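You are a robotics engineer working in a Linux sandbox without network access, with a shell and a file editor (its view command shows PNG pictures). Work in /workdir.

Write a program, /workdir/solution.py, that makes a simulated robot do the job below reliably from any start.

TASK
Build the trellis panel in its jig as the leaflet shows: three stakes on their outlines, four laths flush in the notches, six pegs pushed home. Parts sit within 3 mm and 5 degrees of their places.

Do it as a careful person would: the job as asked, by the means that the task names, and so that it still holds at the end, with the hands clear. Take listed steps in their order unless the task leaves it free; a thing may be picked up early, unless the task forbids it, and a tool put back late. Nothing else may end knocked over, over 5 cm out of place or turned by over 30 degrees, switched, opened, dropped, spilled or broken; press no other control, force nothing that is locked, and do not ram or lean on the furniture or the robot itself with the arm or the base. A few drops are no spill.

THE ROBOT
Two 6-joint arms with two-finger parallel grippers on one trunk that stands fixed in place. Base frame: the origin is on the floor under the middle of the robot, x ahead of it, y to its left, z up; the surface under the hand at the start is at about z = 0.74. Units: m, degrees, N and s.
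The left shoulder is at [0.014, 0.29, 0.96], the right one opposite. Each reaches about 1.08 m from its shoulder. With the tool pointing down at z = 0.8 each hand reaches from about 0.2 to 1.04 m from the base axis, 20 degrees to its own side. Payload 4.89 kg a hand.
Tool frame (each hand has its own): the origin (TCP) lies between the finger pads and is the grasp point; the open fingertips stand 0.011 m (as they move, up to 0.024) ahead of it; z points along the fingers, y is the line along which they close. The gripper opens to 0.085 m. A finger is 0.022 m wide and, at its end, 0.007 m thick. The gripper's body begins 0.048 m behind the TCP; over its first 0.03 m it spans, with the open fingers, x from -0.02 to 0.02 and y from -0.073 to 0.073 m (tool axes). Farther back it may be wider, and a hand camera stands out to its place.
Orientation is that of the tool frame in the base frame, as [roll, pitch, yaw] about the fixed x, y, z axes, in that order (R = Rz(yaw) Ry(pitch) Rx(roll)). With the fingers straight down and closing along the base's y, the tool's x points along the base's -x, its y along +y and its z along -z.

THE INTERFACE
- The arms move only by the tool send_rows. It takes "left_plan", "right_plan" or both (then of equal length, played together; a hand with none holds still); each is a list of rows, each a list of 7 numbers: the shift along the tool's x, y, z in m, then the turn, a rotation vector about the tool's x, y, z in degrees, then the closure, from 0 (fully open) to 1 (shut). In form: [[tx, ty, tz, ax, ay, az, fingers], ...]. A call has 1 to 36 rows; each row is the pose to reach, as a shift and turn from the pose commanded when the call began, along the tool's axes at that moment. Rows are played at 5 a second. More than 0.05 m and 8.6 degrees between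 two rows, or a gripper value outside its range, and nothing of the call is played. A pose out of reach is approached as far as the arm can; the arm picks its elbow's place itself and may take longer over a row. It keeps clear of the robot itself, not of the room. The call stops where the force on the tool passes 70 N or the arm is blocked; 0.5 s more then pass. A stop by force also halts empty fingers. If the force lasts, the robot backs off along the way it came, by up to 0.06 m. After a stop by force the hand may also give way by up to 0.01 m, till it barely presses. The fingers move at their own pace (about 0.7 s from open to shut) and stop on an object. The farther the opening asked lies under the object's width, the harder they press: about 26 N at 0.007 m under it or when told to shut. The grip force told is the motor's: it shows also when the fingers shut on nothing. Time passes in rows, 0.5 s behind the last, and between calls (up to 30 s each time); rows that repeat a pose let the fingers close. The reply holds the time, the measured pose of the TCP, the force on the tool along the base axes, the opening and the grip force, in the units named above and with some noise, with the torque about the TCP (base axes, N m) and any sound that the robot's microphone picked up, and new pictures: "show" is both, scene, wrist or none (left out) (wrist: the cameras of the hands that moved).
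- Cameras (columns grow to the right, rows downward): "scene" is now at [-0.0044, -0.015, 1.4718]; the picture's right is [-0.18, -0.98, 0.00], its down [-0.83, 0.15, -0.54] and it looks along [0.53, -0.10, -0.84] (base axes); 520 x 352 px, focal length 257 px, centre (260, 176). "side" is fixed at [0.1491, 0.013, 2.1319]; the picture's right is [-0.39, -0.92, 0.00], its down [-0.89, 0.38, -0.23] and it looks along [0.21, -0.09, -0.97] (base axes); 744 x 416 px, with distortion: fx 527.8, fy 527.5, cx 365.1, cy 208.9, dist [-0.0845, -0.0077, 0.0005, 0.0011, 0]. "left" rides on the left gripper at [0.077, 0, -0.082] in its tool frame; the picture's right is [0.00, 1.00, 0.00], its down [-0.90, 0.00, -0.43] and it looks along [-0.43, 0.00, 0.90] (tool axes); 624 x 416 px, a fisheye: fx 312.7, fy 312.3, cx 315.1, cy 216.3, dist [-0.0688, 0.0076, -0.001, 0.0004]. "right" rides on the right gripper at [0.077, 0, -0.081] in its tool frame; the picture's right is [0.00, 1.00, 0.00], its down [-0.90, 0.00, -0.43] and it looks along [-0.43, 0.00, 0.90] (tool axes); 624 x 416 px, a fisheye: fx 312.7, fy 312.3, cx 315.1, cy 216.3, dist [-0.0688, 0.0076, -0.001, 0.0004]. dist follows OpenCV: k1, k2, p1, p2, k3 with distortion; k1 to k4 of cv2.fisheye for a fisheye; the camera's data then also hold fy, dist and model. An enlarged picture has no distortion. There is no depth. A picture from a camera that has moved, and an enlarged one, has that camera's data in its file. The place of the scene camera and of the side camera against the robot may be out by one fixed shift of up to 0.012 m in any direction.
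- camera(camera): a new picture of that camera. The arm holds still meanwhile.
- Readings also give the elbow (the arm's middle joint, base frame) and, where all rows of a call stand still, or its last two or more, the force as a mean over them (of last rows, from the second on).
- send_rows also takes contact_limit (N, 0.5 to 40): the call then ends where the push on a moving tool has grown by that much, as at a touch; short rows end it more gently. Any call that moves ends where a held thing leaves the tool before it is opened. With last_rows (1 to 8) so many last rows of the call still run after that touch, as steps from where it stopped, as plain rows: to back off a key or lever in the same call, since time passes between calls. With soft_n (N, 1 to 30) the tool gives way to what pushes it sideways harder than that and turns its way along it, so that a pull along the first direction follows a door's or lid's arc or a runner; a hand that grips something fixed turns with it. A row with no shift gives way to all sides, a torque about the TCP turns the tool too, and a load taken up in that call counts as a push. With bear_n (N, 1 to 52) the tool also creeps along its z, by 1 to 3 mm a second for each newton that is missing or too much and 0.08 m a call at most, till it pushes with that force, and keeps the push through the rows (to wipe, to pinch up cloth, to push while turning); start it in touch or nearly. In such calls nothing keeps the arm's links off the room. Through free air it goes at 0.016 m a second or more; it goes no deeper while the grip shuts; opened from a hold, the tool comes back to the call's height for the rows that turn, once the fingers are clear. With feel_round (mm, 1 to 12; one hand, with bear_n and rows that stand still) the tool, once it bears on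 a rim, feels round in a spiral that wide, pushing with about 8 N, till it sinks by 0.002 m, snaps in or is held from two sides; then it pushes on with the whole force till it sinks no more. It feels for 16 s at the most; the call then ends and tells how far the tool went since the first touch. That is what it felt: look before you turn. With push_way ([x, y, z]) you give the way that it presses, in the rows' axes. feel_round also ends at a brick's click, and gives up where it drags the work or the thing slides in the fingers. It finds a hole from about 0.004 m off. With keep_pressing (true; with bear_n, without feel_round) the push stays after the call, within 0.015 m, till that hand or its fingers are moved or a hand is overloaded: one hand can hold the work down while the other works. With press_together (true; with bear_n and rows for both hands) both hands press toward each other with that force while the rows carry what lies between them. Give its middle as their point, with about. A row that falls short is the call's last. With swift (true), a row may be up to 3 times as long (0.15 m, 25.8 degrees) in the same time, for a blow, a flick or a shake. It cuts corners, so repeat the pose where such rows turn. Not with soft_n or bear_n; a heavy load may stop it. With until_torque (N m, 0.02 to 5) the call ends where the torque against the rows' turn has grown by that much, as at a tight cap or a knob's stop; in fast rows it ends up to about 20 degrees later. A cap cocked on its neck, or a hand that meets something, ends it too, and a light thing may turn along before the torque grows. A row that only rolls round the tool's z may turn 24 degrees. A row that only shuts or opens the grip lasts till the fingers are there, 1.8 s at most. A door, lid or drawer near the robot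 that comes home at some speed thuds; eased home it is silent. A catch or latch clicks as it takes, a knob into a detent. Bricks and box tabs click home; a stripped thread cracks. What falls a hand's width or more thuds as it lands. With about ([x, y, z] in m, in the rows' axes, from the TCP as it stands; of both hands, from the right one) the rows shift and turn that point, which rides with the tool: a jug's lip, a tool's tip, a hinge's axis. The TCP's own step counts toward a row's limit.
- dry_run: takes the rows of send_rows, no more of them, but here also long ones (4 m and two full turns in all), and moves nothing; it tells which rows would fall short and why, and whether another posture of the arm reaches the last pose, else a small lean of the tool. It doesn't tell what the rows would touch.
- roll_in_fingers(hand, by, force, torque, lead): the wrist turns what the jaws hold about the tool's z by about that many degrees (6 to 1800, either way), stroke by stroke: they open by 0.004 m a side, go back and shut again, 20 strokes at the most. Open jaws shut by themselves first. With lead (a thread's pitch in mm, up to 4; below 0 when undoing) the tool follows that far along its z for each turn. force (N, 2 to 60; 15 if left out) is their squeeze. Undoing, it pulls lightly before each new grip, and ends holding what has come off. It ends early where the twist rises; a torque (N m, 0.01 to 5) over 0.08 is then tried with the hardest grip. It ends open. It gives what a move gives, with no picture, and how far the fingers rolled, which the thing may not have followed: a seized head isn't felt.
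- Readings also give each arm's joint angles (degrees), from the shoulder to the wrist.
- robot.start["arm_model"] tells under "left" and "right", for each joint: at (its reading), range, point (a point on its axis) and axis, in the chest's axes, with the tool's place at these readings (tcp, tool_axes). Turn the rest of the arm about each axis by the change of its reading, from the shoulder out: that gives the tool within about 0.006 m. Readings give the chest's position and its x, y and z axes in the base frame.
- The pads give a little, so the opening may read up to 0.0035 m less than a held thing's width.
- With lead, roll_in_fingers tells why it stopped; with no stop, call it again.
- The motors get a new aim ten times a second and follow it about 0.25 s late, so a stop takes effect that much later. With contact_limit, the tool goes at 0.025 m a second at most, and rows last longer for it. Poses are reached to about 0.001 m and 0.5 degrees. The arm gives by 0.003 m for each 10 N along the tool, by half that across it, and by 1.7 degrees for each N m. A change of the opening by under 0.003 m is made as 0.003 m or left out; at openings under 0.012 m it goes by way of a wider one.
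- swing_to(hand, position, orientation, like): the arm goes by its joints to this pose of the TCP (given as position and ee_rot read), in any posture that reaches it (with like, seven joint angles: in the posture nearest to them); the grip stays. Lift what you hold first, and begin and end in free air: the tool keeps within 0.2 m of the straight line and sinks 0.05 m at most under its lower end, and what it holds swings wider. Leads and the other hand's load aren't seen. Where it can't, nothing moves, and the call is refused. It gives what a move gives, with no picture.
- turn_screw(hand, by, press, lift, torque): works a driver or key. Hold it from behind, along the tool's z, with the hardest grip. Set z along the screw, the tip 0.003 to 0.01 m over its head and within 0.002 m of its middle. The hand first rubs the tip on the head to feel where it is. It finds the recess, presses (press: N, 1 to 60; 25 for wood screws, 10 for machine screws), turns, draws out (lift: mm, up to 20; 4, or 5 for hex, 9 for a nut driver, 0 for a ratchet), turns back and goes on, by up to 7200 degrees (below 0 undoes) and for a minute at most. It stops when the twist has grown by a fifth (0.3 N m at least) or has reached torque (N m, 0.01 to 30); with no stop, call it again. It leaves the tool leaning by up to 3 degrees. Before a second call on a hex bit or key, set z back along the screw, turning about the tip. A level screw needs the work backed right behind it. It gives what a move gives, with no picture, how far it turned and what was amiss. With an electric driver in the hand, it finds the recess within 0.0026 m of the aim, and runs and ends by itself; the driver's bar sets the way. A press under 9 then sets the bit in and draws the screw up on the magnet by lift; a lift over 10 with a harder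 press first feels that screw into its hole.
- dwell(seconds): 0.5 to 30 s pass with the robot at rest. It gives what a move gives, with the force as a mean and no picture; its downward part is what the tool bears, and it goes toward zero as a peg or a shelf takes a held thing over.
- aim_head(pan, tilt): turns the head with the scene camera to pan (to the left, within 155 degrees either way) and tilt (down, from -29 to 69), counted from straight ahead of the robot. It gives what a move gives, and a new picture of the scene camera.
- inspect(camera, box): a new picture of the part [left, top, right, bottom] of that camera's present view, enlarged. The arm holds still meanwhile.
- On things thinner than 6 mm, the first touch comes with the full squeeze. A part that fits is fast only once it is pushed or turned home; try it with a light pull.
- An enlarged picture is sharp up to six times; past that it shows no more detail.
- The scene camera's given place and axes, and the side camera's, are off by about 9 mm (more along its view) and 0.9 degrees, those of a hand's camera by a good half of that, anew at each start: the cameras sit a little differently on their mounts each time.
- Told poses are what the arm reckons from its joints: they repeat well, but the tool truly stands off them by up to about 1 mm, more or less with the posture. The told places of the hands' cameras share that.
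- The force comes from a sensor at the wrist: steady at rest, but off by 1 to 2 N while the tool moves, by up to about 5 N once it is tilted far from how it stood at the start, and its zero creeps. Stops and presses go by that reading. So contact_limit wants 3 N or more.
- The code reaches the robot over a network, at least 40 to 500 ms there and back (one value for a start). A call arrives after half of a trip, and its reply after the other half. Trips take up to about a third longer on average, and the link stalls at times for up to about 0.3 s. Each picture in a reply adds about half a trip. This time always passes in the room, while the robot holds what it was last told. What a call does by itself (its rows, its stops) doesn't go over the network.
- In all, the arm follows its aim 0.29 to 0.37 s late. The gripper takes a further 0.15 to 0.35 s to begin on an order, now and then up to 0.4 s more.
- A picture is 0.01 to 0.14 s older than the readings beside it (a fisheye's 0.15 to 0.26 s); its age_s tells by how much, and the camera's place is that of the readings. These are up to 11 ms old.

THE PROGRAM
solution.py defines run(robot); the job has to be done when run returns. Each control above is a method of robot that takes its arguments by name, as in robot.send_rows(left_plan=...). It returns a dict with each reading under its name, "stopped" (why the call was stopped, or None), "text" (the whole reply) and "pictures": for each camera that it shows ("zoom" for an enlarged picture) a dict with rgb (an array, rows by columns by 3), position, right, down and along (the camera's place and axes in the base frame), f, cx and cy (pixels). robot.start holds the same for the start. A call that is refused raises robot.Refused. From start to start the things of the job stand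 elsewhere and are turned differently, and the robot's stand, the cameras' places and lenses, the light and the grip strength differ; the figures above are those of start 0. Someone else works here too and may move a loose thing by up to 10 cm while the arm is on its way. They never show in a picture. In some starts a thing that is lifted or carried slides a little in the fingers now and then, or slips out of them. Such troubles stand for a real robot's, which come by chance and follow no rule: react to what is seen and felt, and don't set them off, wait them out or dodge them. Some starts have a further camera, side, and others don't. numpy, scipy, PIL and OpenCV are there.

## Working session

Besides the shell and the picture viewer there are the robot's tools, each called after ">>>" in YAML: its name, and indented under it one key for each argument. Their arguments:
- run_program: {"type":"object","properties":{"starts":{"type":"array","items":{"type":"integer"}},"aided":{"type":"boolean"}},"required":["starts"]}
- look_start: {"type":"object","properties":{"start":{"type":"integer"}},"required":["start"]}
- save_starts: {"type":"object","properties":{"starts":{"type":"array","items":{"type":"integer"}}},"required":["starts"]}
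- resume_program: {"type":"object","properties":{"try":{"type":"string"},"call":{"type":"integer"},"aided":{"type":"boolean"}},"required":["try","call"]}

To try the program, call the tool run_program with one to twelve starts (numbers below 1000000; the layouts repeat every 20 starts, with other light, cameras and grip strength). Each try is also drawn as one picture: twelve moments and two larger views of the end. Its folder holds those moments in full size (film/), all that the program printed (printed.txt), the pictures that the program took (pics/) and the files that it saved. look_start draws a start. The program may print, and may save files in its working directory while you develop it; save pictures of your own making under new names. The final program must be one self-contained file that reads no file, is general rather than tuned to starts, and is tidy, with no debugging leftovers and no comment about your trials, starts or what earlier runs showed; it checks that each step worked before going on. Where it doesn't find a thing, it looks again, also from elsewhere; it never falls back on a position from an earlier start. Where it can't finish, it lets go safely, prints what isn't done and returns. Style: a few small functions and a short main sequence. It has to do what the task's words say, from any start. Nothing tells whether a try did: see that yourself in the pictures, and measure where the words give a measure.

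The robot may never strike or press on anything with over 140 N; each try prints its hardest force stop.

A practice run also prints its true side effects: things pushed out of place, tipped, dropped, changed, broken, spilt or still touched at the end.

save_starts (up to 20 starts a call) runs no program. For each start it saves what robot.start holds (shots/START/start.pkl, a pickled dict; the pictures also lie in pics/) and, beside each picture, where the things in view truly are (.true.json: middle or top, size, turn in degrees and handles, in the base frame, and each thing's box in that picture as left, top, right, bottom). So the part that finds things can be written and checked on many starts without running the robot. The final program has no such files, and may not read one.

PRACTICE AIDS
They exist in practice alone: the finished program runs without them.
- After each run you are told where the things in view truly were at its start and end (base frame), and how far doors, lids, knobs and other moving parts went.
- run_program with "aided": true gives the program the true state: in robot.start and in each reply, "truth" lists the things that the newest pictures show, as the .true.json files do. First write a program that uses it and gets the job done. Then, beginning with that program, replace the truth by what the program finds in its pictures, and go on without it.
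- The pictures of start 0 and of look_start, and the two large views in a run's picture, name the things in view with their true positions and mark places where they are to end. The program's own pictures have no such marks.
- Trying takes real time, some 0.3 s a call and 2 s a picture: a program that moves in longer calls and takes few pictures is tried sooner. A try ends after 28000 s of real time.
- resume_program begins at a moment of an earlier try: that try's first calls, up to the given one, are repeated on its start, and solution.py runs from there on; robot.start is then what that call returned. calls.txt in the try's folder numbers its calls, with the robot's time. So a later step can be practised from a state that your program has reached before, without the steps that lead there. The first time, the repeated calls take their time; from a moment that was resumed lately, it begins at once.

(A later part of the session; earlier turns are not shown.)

View /workdir/w/a.png

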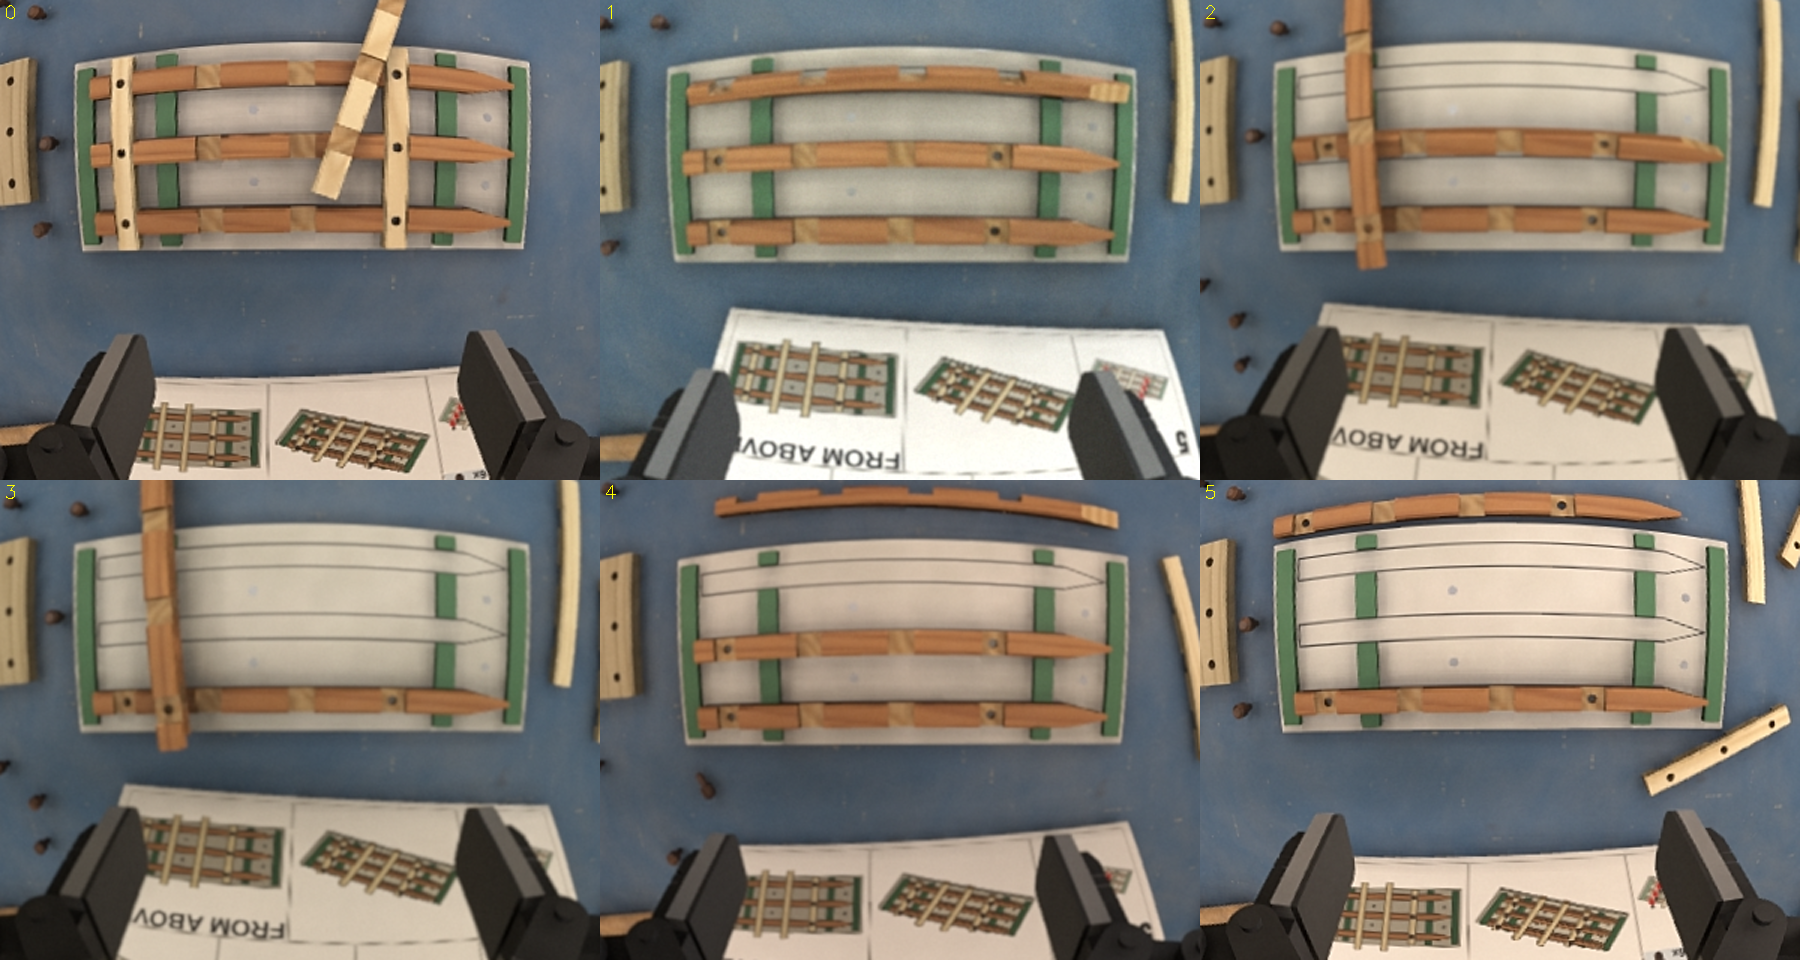

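```bash
cd /workdir; wc -l src/*.py; cat src/a_geom.py src/b_view.py
```

```text
   86 src/a_geom.py
  241 src/b_view.py
  284 src/c_parts.py
  117 src/d_hand.py
   34 src/dev.py
   50 src/dev2.py
  202 src/e_cell.py
  108 src/f_plan.py
  246 src/g_job.py
 1368 total
"""Builds the trellis panel in its jig: three stakes, two drilled laths, two long laths, six pegs.

Poses are 4x4 matrices in the base frame, lengths are metres and angles degrees.
A hand's frame has its origin at the TCP, z up the fingers, y along their closing
line and x away from the hand's camera. A stake's or lath's frame is at its middle,
with x along it (toward a stake's point) and z up; a peg's is in its head, with -z along its shaft.
The jig's frame is at the middle of its plate's top, with x toward the stakes' points.
"""
import contextlib
import copy
import functools
import itertools
from collections import namedtuple

import cv2
import numpy as np
from numpy.linalg import inv, norm
from scipy.ndimage import gaussian_filter, gaussian_filter1d, map_coordinates
from scipy.optimize import least_squares
from scipy.spatial import ConvexHull
from scipy.spatial.transform import Rotation

TABLE = 0.74
PLATE = 0.012
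WIDE = 0.0853
ROWS = (-0.06, 0.0, 0.06)
NOTCHES = (-0.15, -0.075, 0.0, 0.075)
DRILLED = (-0.15, 0.075)
TOOL_AXES = np.diag([-1.0, 1.0, -1.0, 1.0])


class Failed(Exception):
    """A step could not be done."""


# ---------------------------------------------------------------- geometry

def pose(x=0.0, y=0.0, z=0.0, yaw=0.0, pitch=0.0, roll=0.0):
    return frame(Rotation.from_euler("xyz", [roll, pitch, yaw], degrees=True).as_matrix(), (x, y, z))


def frame(axes, origin):
    result = np.eye(4)
    result[:3, :3], result[:3, 3] = axes, origin
    return result


def nudge(step):
    """The pose made of a shift and a rotation vector in radians."""
    return frame(Rotation.from_rotvec(step[3:6]).as_matrix(), step[:3])


def offset(start, end):
    """The shift and the rotation vector from one pose to another, in the first one's axes."""
    step = inv(start) @ end
    return step[:3, 3], Rotation.from_matrix(step[:3, :3]).as_rotvec(degrees=True)


def apply(place, points):
    return np.asarray(points, float) @ place[:3, :3].T + place[:3, 3]


def heading(place):
    return np.degrees(np.arctan2(-place[0, 1], place[1, 1]))


def wrap(angle):
    return (angle + 180) % 360 - 180


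def unit(vectors):
    return vectors / (norm(vectors, axis=-1, keepdims=True) + 1e-12)


def lattice(xs, ys, zs):
    return np.stack(np.meshgrid(xs, ys, zs, indexing="ij"), -1).astype(float)


def circle(radius, z=0.0, count=20):
    turn = np.linspace(0, 2 * np.pi, count, endpoint=False)
    return np.c_[radius * np.cos(turn), radius * np.sin(turn), np.full(count, z)]


def ramp(value, low, high):
    return np.clip((value - low) / (high - low), 0, 1).astype(np.float32)


# ---------------------------------------------------------------- pictures

def told_place(picture):
    axes = np.column_stack([picture["right"], picture["down"], picture["along"]])
    return frame(Rotation.from_matrix(axes).as_matrix(), picture["position"])


class View:
    """A hand camera's picture, with its warmth, greenness and brightness measured against the mat's colour."""

    def __init__(self, picture, hand_pose, opening, mount, mat_colour):
        self.picture, self.hand_pose, self.opening = picture, hand_pose, opening
        self.camera = hand_pose @ mount
        self.rgb = picture["rgb"].astype(np.float32)
        red, green, blue = np.moveaxis(np.log((self.rgb + 6) / (np.float32(mat_colour) + 6)), -1, 0)
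        self.warmth, self.greenness, self.brightness = 2 * red - green - blue, 2 * green - red - blue, red
        self.mat = ramp(-abs(self.warmth), -0.36, -0.2) * ramp(-self.greenness, -0.36, -0.2)

    def project(self, points, camera=None):
        camera = self.camera if camera is None else camera
        lens = self.picture
        ray = (np.asarray(points) - camera[:3, 3]) @ camera[:3, :3]
        if lens.get("model") == "fisheye":
            aside = np.hypot(ray[..., 0], ray[..., 1]) + 1e-12
            angle = np.arctan2(aside, ray[..., 2])
            scale = angle * np.polyval([*lens["dist"][::-1], 1], angle ** 2) / aside
        else:
            scale = 1 / np.maximum(ray[..., 2], 1e-6)
        return ray[..., :2] * scale[..., None] * (lens["f"], lens.get("fy", lens["f"])) + (lens["cx"], lens["cy"])

    def sample(self, image, points):
        """The values of a one-channel image at these points in space; zero outside it."""
        pixels = np.moveaxis(self.project(points), -1, 0)
        return map_coordinates(image, pixels[::-1], order=1, output=np.float32)

    def shows(self, points):
        """Whether these points are in the picture and not behind the hand's own fingers."""
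        pixels = self.project(points)
        size = np.array(self.rgb.shape[1::-1])
        inside = np.all((pixels > 5) & (pixels < size - 6), -1)
        if self.picture.get("model") == "fisheye":
            inside &= norm(pixels - size / 2, axis=-1) < 0.47 * size[0]
        to_hand = inv(self.hand_pose)
        eye = apply(to_hand, self.camera[:3, 3])
        flat = flatten(apply(to_hand, points), eye)
        for solid in finger_solids(self.opening):
            inside &= ~within(ConvexHull(flatten(solid, eye)), flat)
        return inside


def flatten(points, eye):
    """Central projection from the eye onto a level plane below it."""
    return (points[..., :2] - eye[:2]) / np.maximum(eye[2] - points[..., 2:], 1e-3)


def within(hull, flat):
    return np.all(flat @ hull.equations[:, :2].T + hull.equations[:, 2] < 0, -1)


def overhead(view, image, cell, height):
    """The image as a map of a level plane round the camera, and the map's points."""
    span = np.arange(-1.3 * (view.camera[2, 3] - TABLE), 1.3 * (view.camera[2, 3] - TABLE), cell)
    points = lattice(view.camera[0, 3] + span, view.camera[1, 3] + span, [height])[:, :, 0]
    return view.sample(image, points), points


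def mean_of(region):
    return np.float32(region / region.sum())


def fingertip(opening):
    """How far the fingertips stand ahead of the TCP."""
    return 0.024 - (opening - 0.015) ** 2 / 0.38


def finger_solids(opening):
    """Corner points of the two pads, their linkages and the palm."""
    tip, half = -fingertip(opening), opening / 2
    solids = [lattice((-0.02, 0.02), (-0.07, 0.07), (0.044, 0.07))]
    for side in (-1, 1):
        solids.append(lattice((-0.012, 0.012), side * (half + np.array([0, 0.009])), (tip - 0.001, tip + 0.04)))
        solids.append(np.vstack([lattice((-0.015, 0.015), side * (half + np.array([0, 0.03])), (tip + 0.034,)),
                                 lattice((-0.02, 0.02), side * np.array([0.005, 0.075]), (0.05,))]))
    return [solid.reshape(-1, 3) for solid in solids]


def crosswise(view, points, along):
    """The pixels of points on a contour, and the directions from its left to its right there."""
    pixels = view.project(points)
    tangent = unit(view.project(points + 1e-4 * along) - pixels)
    return pixels, tangent[:, ::-1] * (-1, 1)


def profiles(image, pixels, across, steps):
    """The image's values across a contour, averaged a little along it."""
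    track = pixels[:, None] + steps[:, None] * across[:, None]
    tangent = across[:, None, ::-1] * (1, -1)
    return np.mean([map_coordinates(image, np.moveaxis(track + k * tangent, -1, 0)[::-1], order=1) for k in (-1, 0, 1)], 0)


def nearest_peak(strength, clear, steps, reach):
    """Where each profile has its nearest strong peak, and whether it has one."""
    clear &= (abs(steps) <= reach) & (strength >= np.roll(strength, 1, 1)) & (strength >= np.roll(strength, -1, 1))
    rows = np.arange(len(strength))
    best = np.argmax(clear * np.sqrt(abs(strength)) / (1 + (steps / reach) ** 2), 1)
    before, peak, after = (strength[rows, best + k] for k in (-1, 0, 1))
    shift = steps[best] + 0.25 * np.clip((before - after) / (2 * (before - 2 * peak + after) - 1e-9), -1, 1)
    return shift[:, None], clear[rows, best]


def find_lines(view, points, along, reach):
    """Searches across a contour for a thin dark line. Gives the pixels found, the way searched and the hits."""
    pixels, across = crosswise(view, points, along)
    steps = np.arange(-reach - 4, reach + 4.01, 0.25)
    profile = profiles(view.brightness, pixels, across, steps)
    sides = np.array([np.roll(profile, 12, 1), np.roll(profile, -12, 1)])
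    clear = (sides.min(0) - profile > 0.05) & (np.ptp(sides, axis=0) < 0.3) & (sides.min(0) > 0.15)
    shift, hits = nearest_peak(gaussian_filter1d(profile, 3, order=2), clear, steps, reach)
    return pixels + shift * across, across, hits


def find_edges(view, points, along, reach, contrast):
    """Like find_lines, for an edge where the contrast image falls; it lies where the two colours mix evenly."""
    pixels, across = crosswise(view, points, along)
    steps = np.arange(-reach - 4, reach + 4.01, 0.25)
    fall = -12 * gaussian_filter1d(profiles(contrast, pixels, across, steps), 3.5, order=1)
    shift, hits = nearest_peak(fall, fall > 0.08, steps, reach)
    pixels = pixels + shift * across
    for half in (2.5, 2.0):
        steps = np.linspace(-half, half, 12)
        colours = np.dstack([profiles(view.rgb[..., channel], pixels, across, steps) for channel in range(3)])
        colours -= colours[:, -1:]
        share = (colours * colours[:, :1]).sum(-1) / ((colours[:, :1] ** 2).sum(-1) + 1e-6)
        pixels = pixels + (np.clip(share, 0, 1).mean(1, keepdims=True) - 0.5) * 2.2 * half * across
    return pixels, across, hits


# ---------------------------------------------------------------- the jig

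def jig_height(points):
    """The height of the bare jig, or of the table beside it, at points in the jig's frame."""
    u, v = points[..., 0], abs(points[..., 1])
    stops = abs(abs(u) - 0.19) < 0.009
    guides = ((abs(u - 0.12) < 0.009) | (abs(u + 0.114) < 0.009)) & (abs((v + 0.03) % 0.06 - 0.03) > 0.0105)
    plate = np.where((abs(u) < 0.204) & (v < 0.087), 0.0, -PLATE)
    return np.where((stops | guides) & (v < 0.082), 0.008, plate)


def jig_outlines():
    """Points on the three printed outlines, and the lines' directions there."""
    lines = []
    for v in ROWS:
        lines.append(((-0.1783, v - 0.007), (-0.1783, v + 0.007), 10))
        for side in (-0.01, 0.01):
            lines += [((-0.172, v + side), (-0.135, v + side), 6), ((-0.095, v + side), (0.1, v + side), 20),
                      ((0.1442, v + 0.9 * side), (0.1683, v + 0.3 * side), 10)]
    points = np.vstack([np.linspace((*a, 0), (*b, 0), count) for a, b, count in lines])
    along = np.vstack([np.tile(unit(np.subtract((*b, 0), (*a, 0))), (count, 1)) for a, b, count in lines])
    return points, along


def spot_jig(view):
    """The jig's rough pose from its colours, and how well they match."""
    ground = lattice(np.arange(0.2, 1.1, 0.004), np.arange(-0.7, 0.7, 0.004), [TABLE + PLATE])[:, :, 0]
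    image = np.dstack([view.sample(view.rgb[..., channel], ground) for channel in range(3)])
    patch = lattice(*[np.arange(-0.24, 0.24, 0.004)] * 2, [0])[:, :, 0]
    colours = np.float32([(70, 100, 140), (210, 210, 210), (80, 130, 90)])
    results = []
    for yaw in range(50, 131, 2):
        local = apply(pose(yaw=-yaw), patch)
        rows, columns = np.nonzero((abs(local[..., 0]) < 0.216) & (abs(local[..., 1]) < 0.099))
        local = local[rows.min():rows.max() + 1, columns.min():columns.max() + 1]
        match = cv2.matchTemplate(image, colours[np.sign(jig_height(local)).astype(int) + 1], cv2.TM_CCOEFF_NORMED)
        corner = ground[np.unravel_index(match.argmax(), match.shape)]
        results.append((pose(*corner - patch[rows.min(), columns.min()], yaw), match.max()))
    return max(results, key=lambda result: result[1])


def align_outlines(view, jig):
    """Shifts a rough pose of the jig to where most of its outlines fall on dark lines."""
    dark_lines = cv2.morphologyEx(view.brightness, cv2.MORPH_BLACKHAT, np.ones((7, 7), np.uint8))
    dark_lines = cv2.GaussianBlur(ramp(dark_lines, 0.05, 0.25), (0, 0), 1)
    points = jig_outlines()[0][::2]
    shifts = lattice(np.arange(-0.021, 0.022, 0.003), np.arange(-0.018, 0.0181, 0.001),
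                     np.arange(-0.018, 0.019, 0.006)).reshape(-1, 1, 3)
    results = []
    for yaw in (-1.5, -0.75, 0, 0.75, 1.5):
        match = view.sample(dark_lines, apply(jig @ pose(yaw=yaw), points + shifts)).mean(1)
        results.append((jig @ pose(yaw=yaw) @ pose(*shifts[match.argmax(), 0]), match.max()))
    return max(results, key=lambda result: result[1])


def calibrate(views, mount):
    """Finds the camera's true mount and the jig's pose together, from the outlines in several views."""
    points, along = jig_outlines()
    rough = spot_jig(views[0])[0]
    first = max((align_outlines(views[0], rough @ pose(yaw=yaw)) for yaw in (0, 180)), key=lambda found: found[1])[0]
    step, edges = np.zeros(12), {}

    def errors(step):
        places = apply(first @ nudge(step[:6]), points)
        gaps = [((view.project(places, view.hand_pose @ mount @ nudge(step[6:])) - found) * across).sum(1)[good]
                for view, (found, across, good) in edges.items()]
        return np.concatenate([*gaps, 1e4 * step[3:5], 100 * step[6:9], 50 * step[9:]])

    for new, reach in [([view], 5) for view in views] + [(views, 4), (views, 2)]:
        for view in new:
            view.camera = view.hand_pose @ mount @ nudge(step[6:])
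            jig = first @ nudge(step[:6])
            jig = jig if view in edges else align_outlines(view, jig)[0]
            edges[view] = find_lines(view, apply(jig, points), along @ jig[:3, :3].T, reach)
        step = least_squares(errors, step, loss="soft_l1" if reach > 4 else "cauchy", f_scale=0.5, x_scale=1e-3, max_nfev=40).x
    quality = np.sum(abs(errors(step)) < 1) / (len(points) * len(views))
    return mount @ nudge(step[6:]), first @ nudge(step[:6]), quality


def mat_colour(view, jig):
    """The colour of the mat round the jig."""
    ground = lattice(np.arange(-0.3, 0.3, 0.01), (-0.11, -0.1, 0.1, 0.11, 0.12), [-PLATE]).reshape(-1, 3)
    ground = apply(jig, np.vstack([ground, lattice((-0.25, -0.23, 0.23, 0.25), np.arange(-0.1, 0.1, 0.01), [-PLATE]).reshape(-1, 3)]))
    colours = np.column_stack([view.sample(view.rgb[..., channel], ground[view.shows(ground)]) for channel in range(3)])
    blueness = colours[:, 2] / (colours[:, 0] + 10)
    return np.median(colours[blueness >= np.median(blueness)], 0)


def spot_leaflet(view, jig):
    """The middle of the foot of the leaflet that stands behind the jig, with x pointing back."""
    paper = ramp(view.warmth, 0.2, 0.4) * ramp(view.brightness, 0.05, 0.3)
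    image, points = overhead(view, paper, 0.004, TABLE)
    image[~view.shows(points)] = 0.5
    image[jig_height(0.9 * apply(inv(jig), points)) >= 0] = 0
    behind = (points[..., 0] > jig[0, 3] + 0.08) & (abs(points[..., 1] - jig[1, 3]) < 0.25)
    patch = lattice(*[0.004 * np.arange(-64, 65)] * 2, [0])[:, :, 0]
    results = []
    for yaw in range(-30, 31, 2):
        back, aside, _ = np.moveaxis(apply(pose(yaw=-yaw), patch), -1, 0)
        face = (abs(back - 0.012) < 0.012) & (abs(aside) < 0.21)
        score = behind * cv2.filter2D(image, -1, mean_of(face) - mean_of(~face & (abs(back) < 0.024) & (abs(aside) < 0.25)))
        results.append((pose(*points[np.unravel_index(score.argmax(), score.shape)], yaw), score.max()))
    return max(results, key=lambda result: result[1])[0]
```

```bash
cd /workdir; cat src/c_parts.py
```

```text
# ---------------------------------------------------------------- the parts

ON_BENCH = (0.01, 0.01, 0.0002, 0.1, 0.1, 5)


def block(start, end, bottom=-0.008, top=0.008, end_half_width=0.01):
    """Corner points of a length of stick; its edges are chamfered, except where it is cut."""
    low, high = 0.001 * (bottom < 0), 0.0025 * (top > 0)
    return np.array([(x, side * max(half - inset, 0.001), z)
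                     for x, half in ((start, 0.01), (end, end_half_width)) for side in (-1, 1)
                     for inset, z in ((low, bottom), (0, bottom + low), (0, top - high), (high, top))])


def between(places, length):
    """The stretches of a stick that notches at these places leave whole."""
    cuts = [-length / 2, *(place + side * 0.0104 for place in places for side in (-1, 1)), length / 2]
    return list(zip(cuts[::2], cuts[1::2]))


class Part:
    """A kind of part. Its shape is a list of convex pieces."""

    roll = 0

    def __init__(self, name, pieces):
        self.name, self.pieces = name, pieces
        self.corners = np.vstack(pieces)
        self.extent = self.corners.max(0)

    def marks(self, eye):
        """Points on edges that show within the silhouette, and the edges' directions."""
        return np.empty((0, 3)), np.empty((0, 3))

    def rolled(self):
        """The kinds that stand for this one when it lies on another face."""
        return []

    def shows_at(self, view, place):
        """Whether each stretch of the part's top would fall on the part's colour."""
        length, width, height = self.extent - (0.003, 0.003, 0.002)
        top = lattice(np.linspace(-length, length, 40), np.linspace(-width, width, 5), [height])
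        likeness = view.sample(self.likeness(view), apply(place, top))
        return all(stretch.mean() > 0.7 for stretch in np.array_split(likeness, int(length / 0.013) + 1))


class Stick(Part):
    """A stake or lath."""

    width, depth, viewing_distance = 0.02, 0.008, 0.27
    play_in_hand = (0.005, 0.001, 0.001, 0.1, 1, 0.5)

    @property
    def half(self):
        return self.extent[0]

    def contrast(self, view):
        return view.warmth

    def rolled(self):
        for roll, rise in ((90, 0.002), (-90, 0.002), (180, 0)):
            kind = copy.copy(self)
            Part.__init__(kind, self.name, [apply(pose(z=rise, roll=roll), piece) for piece in self.pieces])
            kind.roll = roll
            yield kind

    def spot(self, view, weight):
        """Rough poses of what may be such sticks, with scores."""
        image, points = overhead(view, self.likeness(view), 0.003, TABLE + 0.014)
        image *= weight(view, points)
        count = int(self.half / 0.003) + 9
        patch = lattice(*[0.003 * np.arange(-count, count + 1)] * 2, [0])[:, :, 0]
        yaws, scores = np.arange(0, 180, 2.5), []
        for yaw in yaws:
            along, across, _ = np.moveaxis(abs(apply(pose(yaw=-yaw), patch)), -1, 0)
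            body, ends = along < self.half, abs(along - self.half - 0.013) < 0.009
            kernel = (mean_of(body & (across < 0.008)) - 0.7 * mean_of(body & (abs(across - 0.02) < 0.004))
                      - 0.4 * mean_of(ends & (across < 0.008)))
            scores.append(cv2.filter2D(image, -1, kernel))
        best, turn = np.max(scores, 0), yaws[np.argmax(scores, 0)]
        return [(pose(*points[cell][:2], TABLE + 0.008, turn[cell]), best[cell]) for cell in peaks(best, 0.6, 11)]

    def guesses(self, views, rough):
        """Sets of poses to start a fit from, each with its freedom: flat on the bench, or resting on something."""
        shifts = list(itertools.product((0, -0.012, 0.012), (0, 180)))
        yield [rough @ pose(x, 0, 0, yaw) for x, yaw in shifts], ON_BENCH
        raised = itertools.product(shifts, (0, -0.006, 0.006), (0.008, 0.018, 0.028))
        yield [rough @ pose(x, y, z, yaw) for (x, yaw), y, z in raised], (0.01, 0.01, 0.01, 2, 5, 5)

    def keys(self, points):
        """The groups of contour points that all have to match: the whole, the notches and each end."""
        along = points[:, 0]
        notches = abs(along[:, None] - self.notches).min(1) < 0.0105
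        return [abs(along) < 1, notches, along > self.half - self.point, along < 0.001 - self.half]

    def grips(self, place):
        """Poses of the hand that would take the stick where it lies, with their costs."""
        return [(place @ pose(yaw=yaw) @ pose(along, 0, 0.019), 40 * abs(along - self.hold))
                for yaw in (0, 180) for along in self.hold + 0.0075 * np.arange(-8, 6) if along > 0.012 - self.half]


class Stake(Stick):
    notches, point = NOTCHES, 0.03
    hold, turns, press_points = -0.0375, (0,), (-0.1125, 0.1125)

    def __init__(self):
        blocks = [block(start, min(end, 0.14)) for start, end in between(NOTCHES, 0.36)]
        super().__init__("stake", [block(-0.18, 0.14, top=0), block(0.14, 0.18, end_half_width=0.002), *blocks])

    def marks(self, eye):
        """The top edges of those walls of the notches that face away from the eye."""
        points = lattice(np.ravel(between(NOTCHES, 0.36))[1:-1], np.linspace(-0.005, 0.005, 6), [0.008]).reshape(-1, 3)
        ways = np.repeat([(0, 1, 0), (0, -1, 0)] * 4, 6, 0)
        shown = (ways[:, 1] * (points[:, 0] - eye[0]) > 0) & (self.roll == 0)
        return points[shown], ways[shown]

    def likeness(self, view):
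        return ramp(view.warmth, 0.9, 1.2) * ramp(view.brightness, -0.1, 0.3)


class Lath(Stick):
    notches, point = ROWS, 0.001
    hold, turns, press_points = -0.03, (0, 180), (-0.06, 0.06)

    def __init__(self, name, length):
        blocks = [block(start, end) for start, end in between(ROWS, length)]
        super().__init__(name, [block(-length / 2, length / 2, bottom=0), *blocks])

    def contrast(self, view):
        return np.minimum(view.warmth, 2.05 - view.warmth)

    def likeness(self, view):
        return ramp(view.warmth, 0.2, 0.4) * ramp(-view.warmth, -1.35, -1.15) * ramp(view.brightness, 0.1, 0.4)


class Peg(Part):
    width, depth, viewing_distance = 0.014, 0.014, 0.17
    hold, turns, press_points = 0, range(0, 360, 15), (0,)
    play_in_hand = (0.001, 0.001, 0.001, 3, 3, 1)

    def __init__(self):
        head = [circle(0.0068, -0.0062), circle(0.0068, 0.0042), circle(0.0042, 0.0069)]
        shaft = [circle(0.0038, -0.0062), circle(0.0038, -0.018), circle(0.0022, -0.0209)]
        super().__init__("peg", [np.vstack(head), np.vstack(shaft)])

    def contrast(self, view):
        return view.warmth - 0.5 * view.brightness

    def likeness(self, view):
        return ramp(view.warmth, 0.45, 0.75) * ramp(-view.brightness, -0.55, -0.3)

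    def spot(self, view, weight):
        image, points = overhead(view, self.likeness(view), 0.0015, TABLE + 0.014)
        image *= weight(view, points)
        radius = norm(lattice(*[0.0015 * np.arange(-14, 15)] * 2, [0])[:, :, 0], axis=-1)
        score = cv2.filter2D(image, -1, mean_of(radius < 0.0068) - 1.3 * mean_of(abs(radius - 0.017) < 0.004))
        return [(pose(*points[cell]), score[cell]) for cell in peaks(score, 0.55, 9)]

    def guesses(self, views, rough):
        """The head is where all views show a peg's colour. The peg stands on the bench, or points any way."""
        span = np.arange(-0.03, 0.03, 0.0015)
        space = lattice(rough[0, 3] + span, rough[1, 3] + span, TABLE + 0.03 + span)
        solid = np.min([view.sample(self.likeness(view), space) for view in views], 0)
        score = gaussian_filter(solid, 2.5, mode="constant") - 6 * norm((space - rough[:3, 3])[..., :2], axis=-1)
        head = space[np.unravel_index(score.argmax(), score.shape)]
        yield [pose(*head[:2], TABLE + 0.021)], ON_BENCH
        leans = [(0, 0), (0, 180), *itertools.product(range(0, 360, 45), (35, 90))]
        yield [pose(*head, yaw, pitch) @ pose(z=0.001) for yaw, pitch in leans], (0.01, 0.01, 0.01, 12, 12, 1)

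    def keys(self, points):
        return [points[:, 2] > -0.007, points[:, 2] < -0.008]

    def grips(self, place):
        """A peg is taken by its head; where it lies hemmed in, it may be taken any way round."""
        head, axis = place[:3, 3], place[:3, 2]
        bearing = np.degrees(np.arctan2(axis[1], axis[0]))
        if axis[2] > 0.99:
            stances = [(yaw, pitch, abs(pitch) / 10) for yaw in self.turns for pitch in (0, -20, 20)]
        else:
            stances = itertools.product((bearing, bearing + 180), (0, -15, 15, -30, 45, 58), [0])
        grips = [(pose(*head, yaw, pitch) @ pose(-along, 0, 0.0185), cost + 60 * abs(along))
                 for yaw, pitch, cost in stances for along in (0, -0.0075, 0.0075)]
        if abs(axis[2]) < 0.3:
            grips += [(pose(*head - 0.007 * axis, bearing + yaw) @ pose(along, 0, 0.0185), 4 + 200 * abs(along))
                      for yaw in range(0, 360, 30) for along in (0, -0.004, 0.004, -0.008, 0.008)]
        return grips


class Hole(Part):
    """The mouth of a hole in a drilled lath, in the frame of the peg that belongs there."""

    def __init__(self):
        super().__init__("hole", [circle(0.0042, -0.006)])

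    def contrast(self, view):
        return -view.brightness


STAKE, DRILLED_LATH, LONG_LATH = Stake(), Lath("drilled lath", 0.166), Lath("long lath", 0.21)
PEG, HOLE = Peg(), Hole()


def contour(part, place, view):
    """Points on the part's silhouette and on its notches' edges, with the part's wood to their left."""
    eye = view.camera[:3, 3]
    pieces = [apply(place, piece) for piece in part.pieces]
    hulls = [ConvexHull(flatten(piece, eye)) for piece in pieces]
    points, along = [], []
    for piece, hull in zip(pieces, hulls):
        ring = piece[hull.vertices]
        for start, end in zip(ring, np.roll(ring, -1, 0)):
            count = int(np.clip(norm(end - start) / 0.0025, 1, 40))
            points += [start + (k + 0.5) / count * (end - start) for k in range(count)]
            along += [unit(end - start)] * count
    points, along = np.array(points), np.array(along)
    beside = flatten(points + 0.0003 * unit(np.cross(along, eye - points)), eye)
    outer = ~np.any([within(hull, beside) for hull in hulls], 0)
    marks, ways = part.marks(apply(inv(place), eye))
    points, along = np.vstack([points[outer], apply(place, marks)]), np.vstack([along[outer], ways @ place[:3, :3].T])
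    shown = view.shows(points)
    return points[shown], along[shown]


def fit(part, views, place, freedom, reaches=(8, 4, 2.5)):
    """Moves a guessed pose onto the part's edges, mostly within the given freedom along and about its own axes.

    Gives the pose, the contour's points in the part's frame and which of them lie on an edge.
    """
    weights, step = 1 / np.r_[freedom[:3], np.radians(freedom[3:])], np.zeros(6)

    def gaps(step):
        return np.concatenate([((view.project(apply(place @ nudge(step), points)) - found) * across).sum(1)
                               for view, points, found, across, _ in edges])

    for reach in reaches:
        edges, current = [], place @ nudge(step)
        for view in views:
            points, along = contour(part, current, view)
            edges.append((view, apply(inv(current), points), *find_edges(view, points, along, reach, part.contrast(view))))
        good = np.concatenate([edge[-1] for edge in edges])

        def errors(step):
            gap = gaps(step)[good] * 5 / reach
            return np.r_[np.sign(gap) * np.sqrt(np.log1p(gap ** 2) * 12 * len(views) / len(good)), weights * step]

        step = least_squares(errors, step, x_scale=1e-3, max_nfev=25).x
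    return place @ nudge(step), np.vstack([edge[1] for edge in edges]), good & (abs(gaps(step)) < 1.3)


def peaks(score, least, apart):
    """The cells of a map's local maxima."""
    highest = cv2.dilate(score, np.ones((apart, apart), np.uint8))
    return [tuple(cell) for cell in np.argwhere((score > least) & (score >= highest))]


def best_fit(part, views, guesses, freedom, whole=True):
    """The best of the fits from these guesses, and the share of its contour that matches where it matches least."""
    def rated(guess, reaches):
        place, points, hits = fit(part, views, guess, freedom, reaches)
        shares = [hits[group].mean() for group in part.keys(points) if group.any()] if whole else [hits.mean()]
        return place, min(shares), np.mean(shares)

    tried = sorted((rated(guess, (8, 4)) for guess in guesses), key=lambda result: -result[2])
    return max((rated(result[0], (6, 3, 2)) for result in tried[:3]), key=lambda result: result[2])[:2]


def recognise(part, views, rough):
    """How a part lies near a rough pose: its kind, its pose and how well it matches. Plainer answers are preferred."""
    def answers():
        for guesses, freedom in part.guesses(views, rough):
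            place, match = best_fit(part, views, guesses, freedom)
            yield part, place, match
            guesses = [place @ pose(0, y, 0, yaw) for y in (0, -0.004, 0.004) for yaw in (0, 180)]
            for kind in part.rolled() if match < 0.6 else ():
                yield kind, *best_fit(kind, views, guesses, freedom)

    best = part, rough, 0
    for answer in answers():
        if answer[2] > best[2] + 0.1:
            best = answer
        if best[2] > 0.75:
            break
    return best
```

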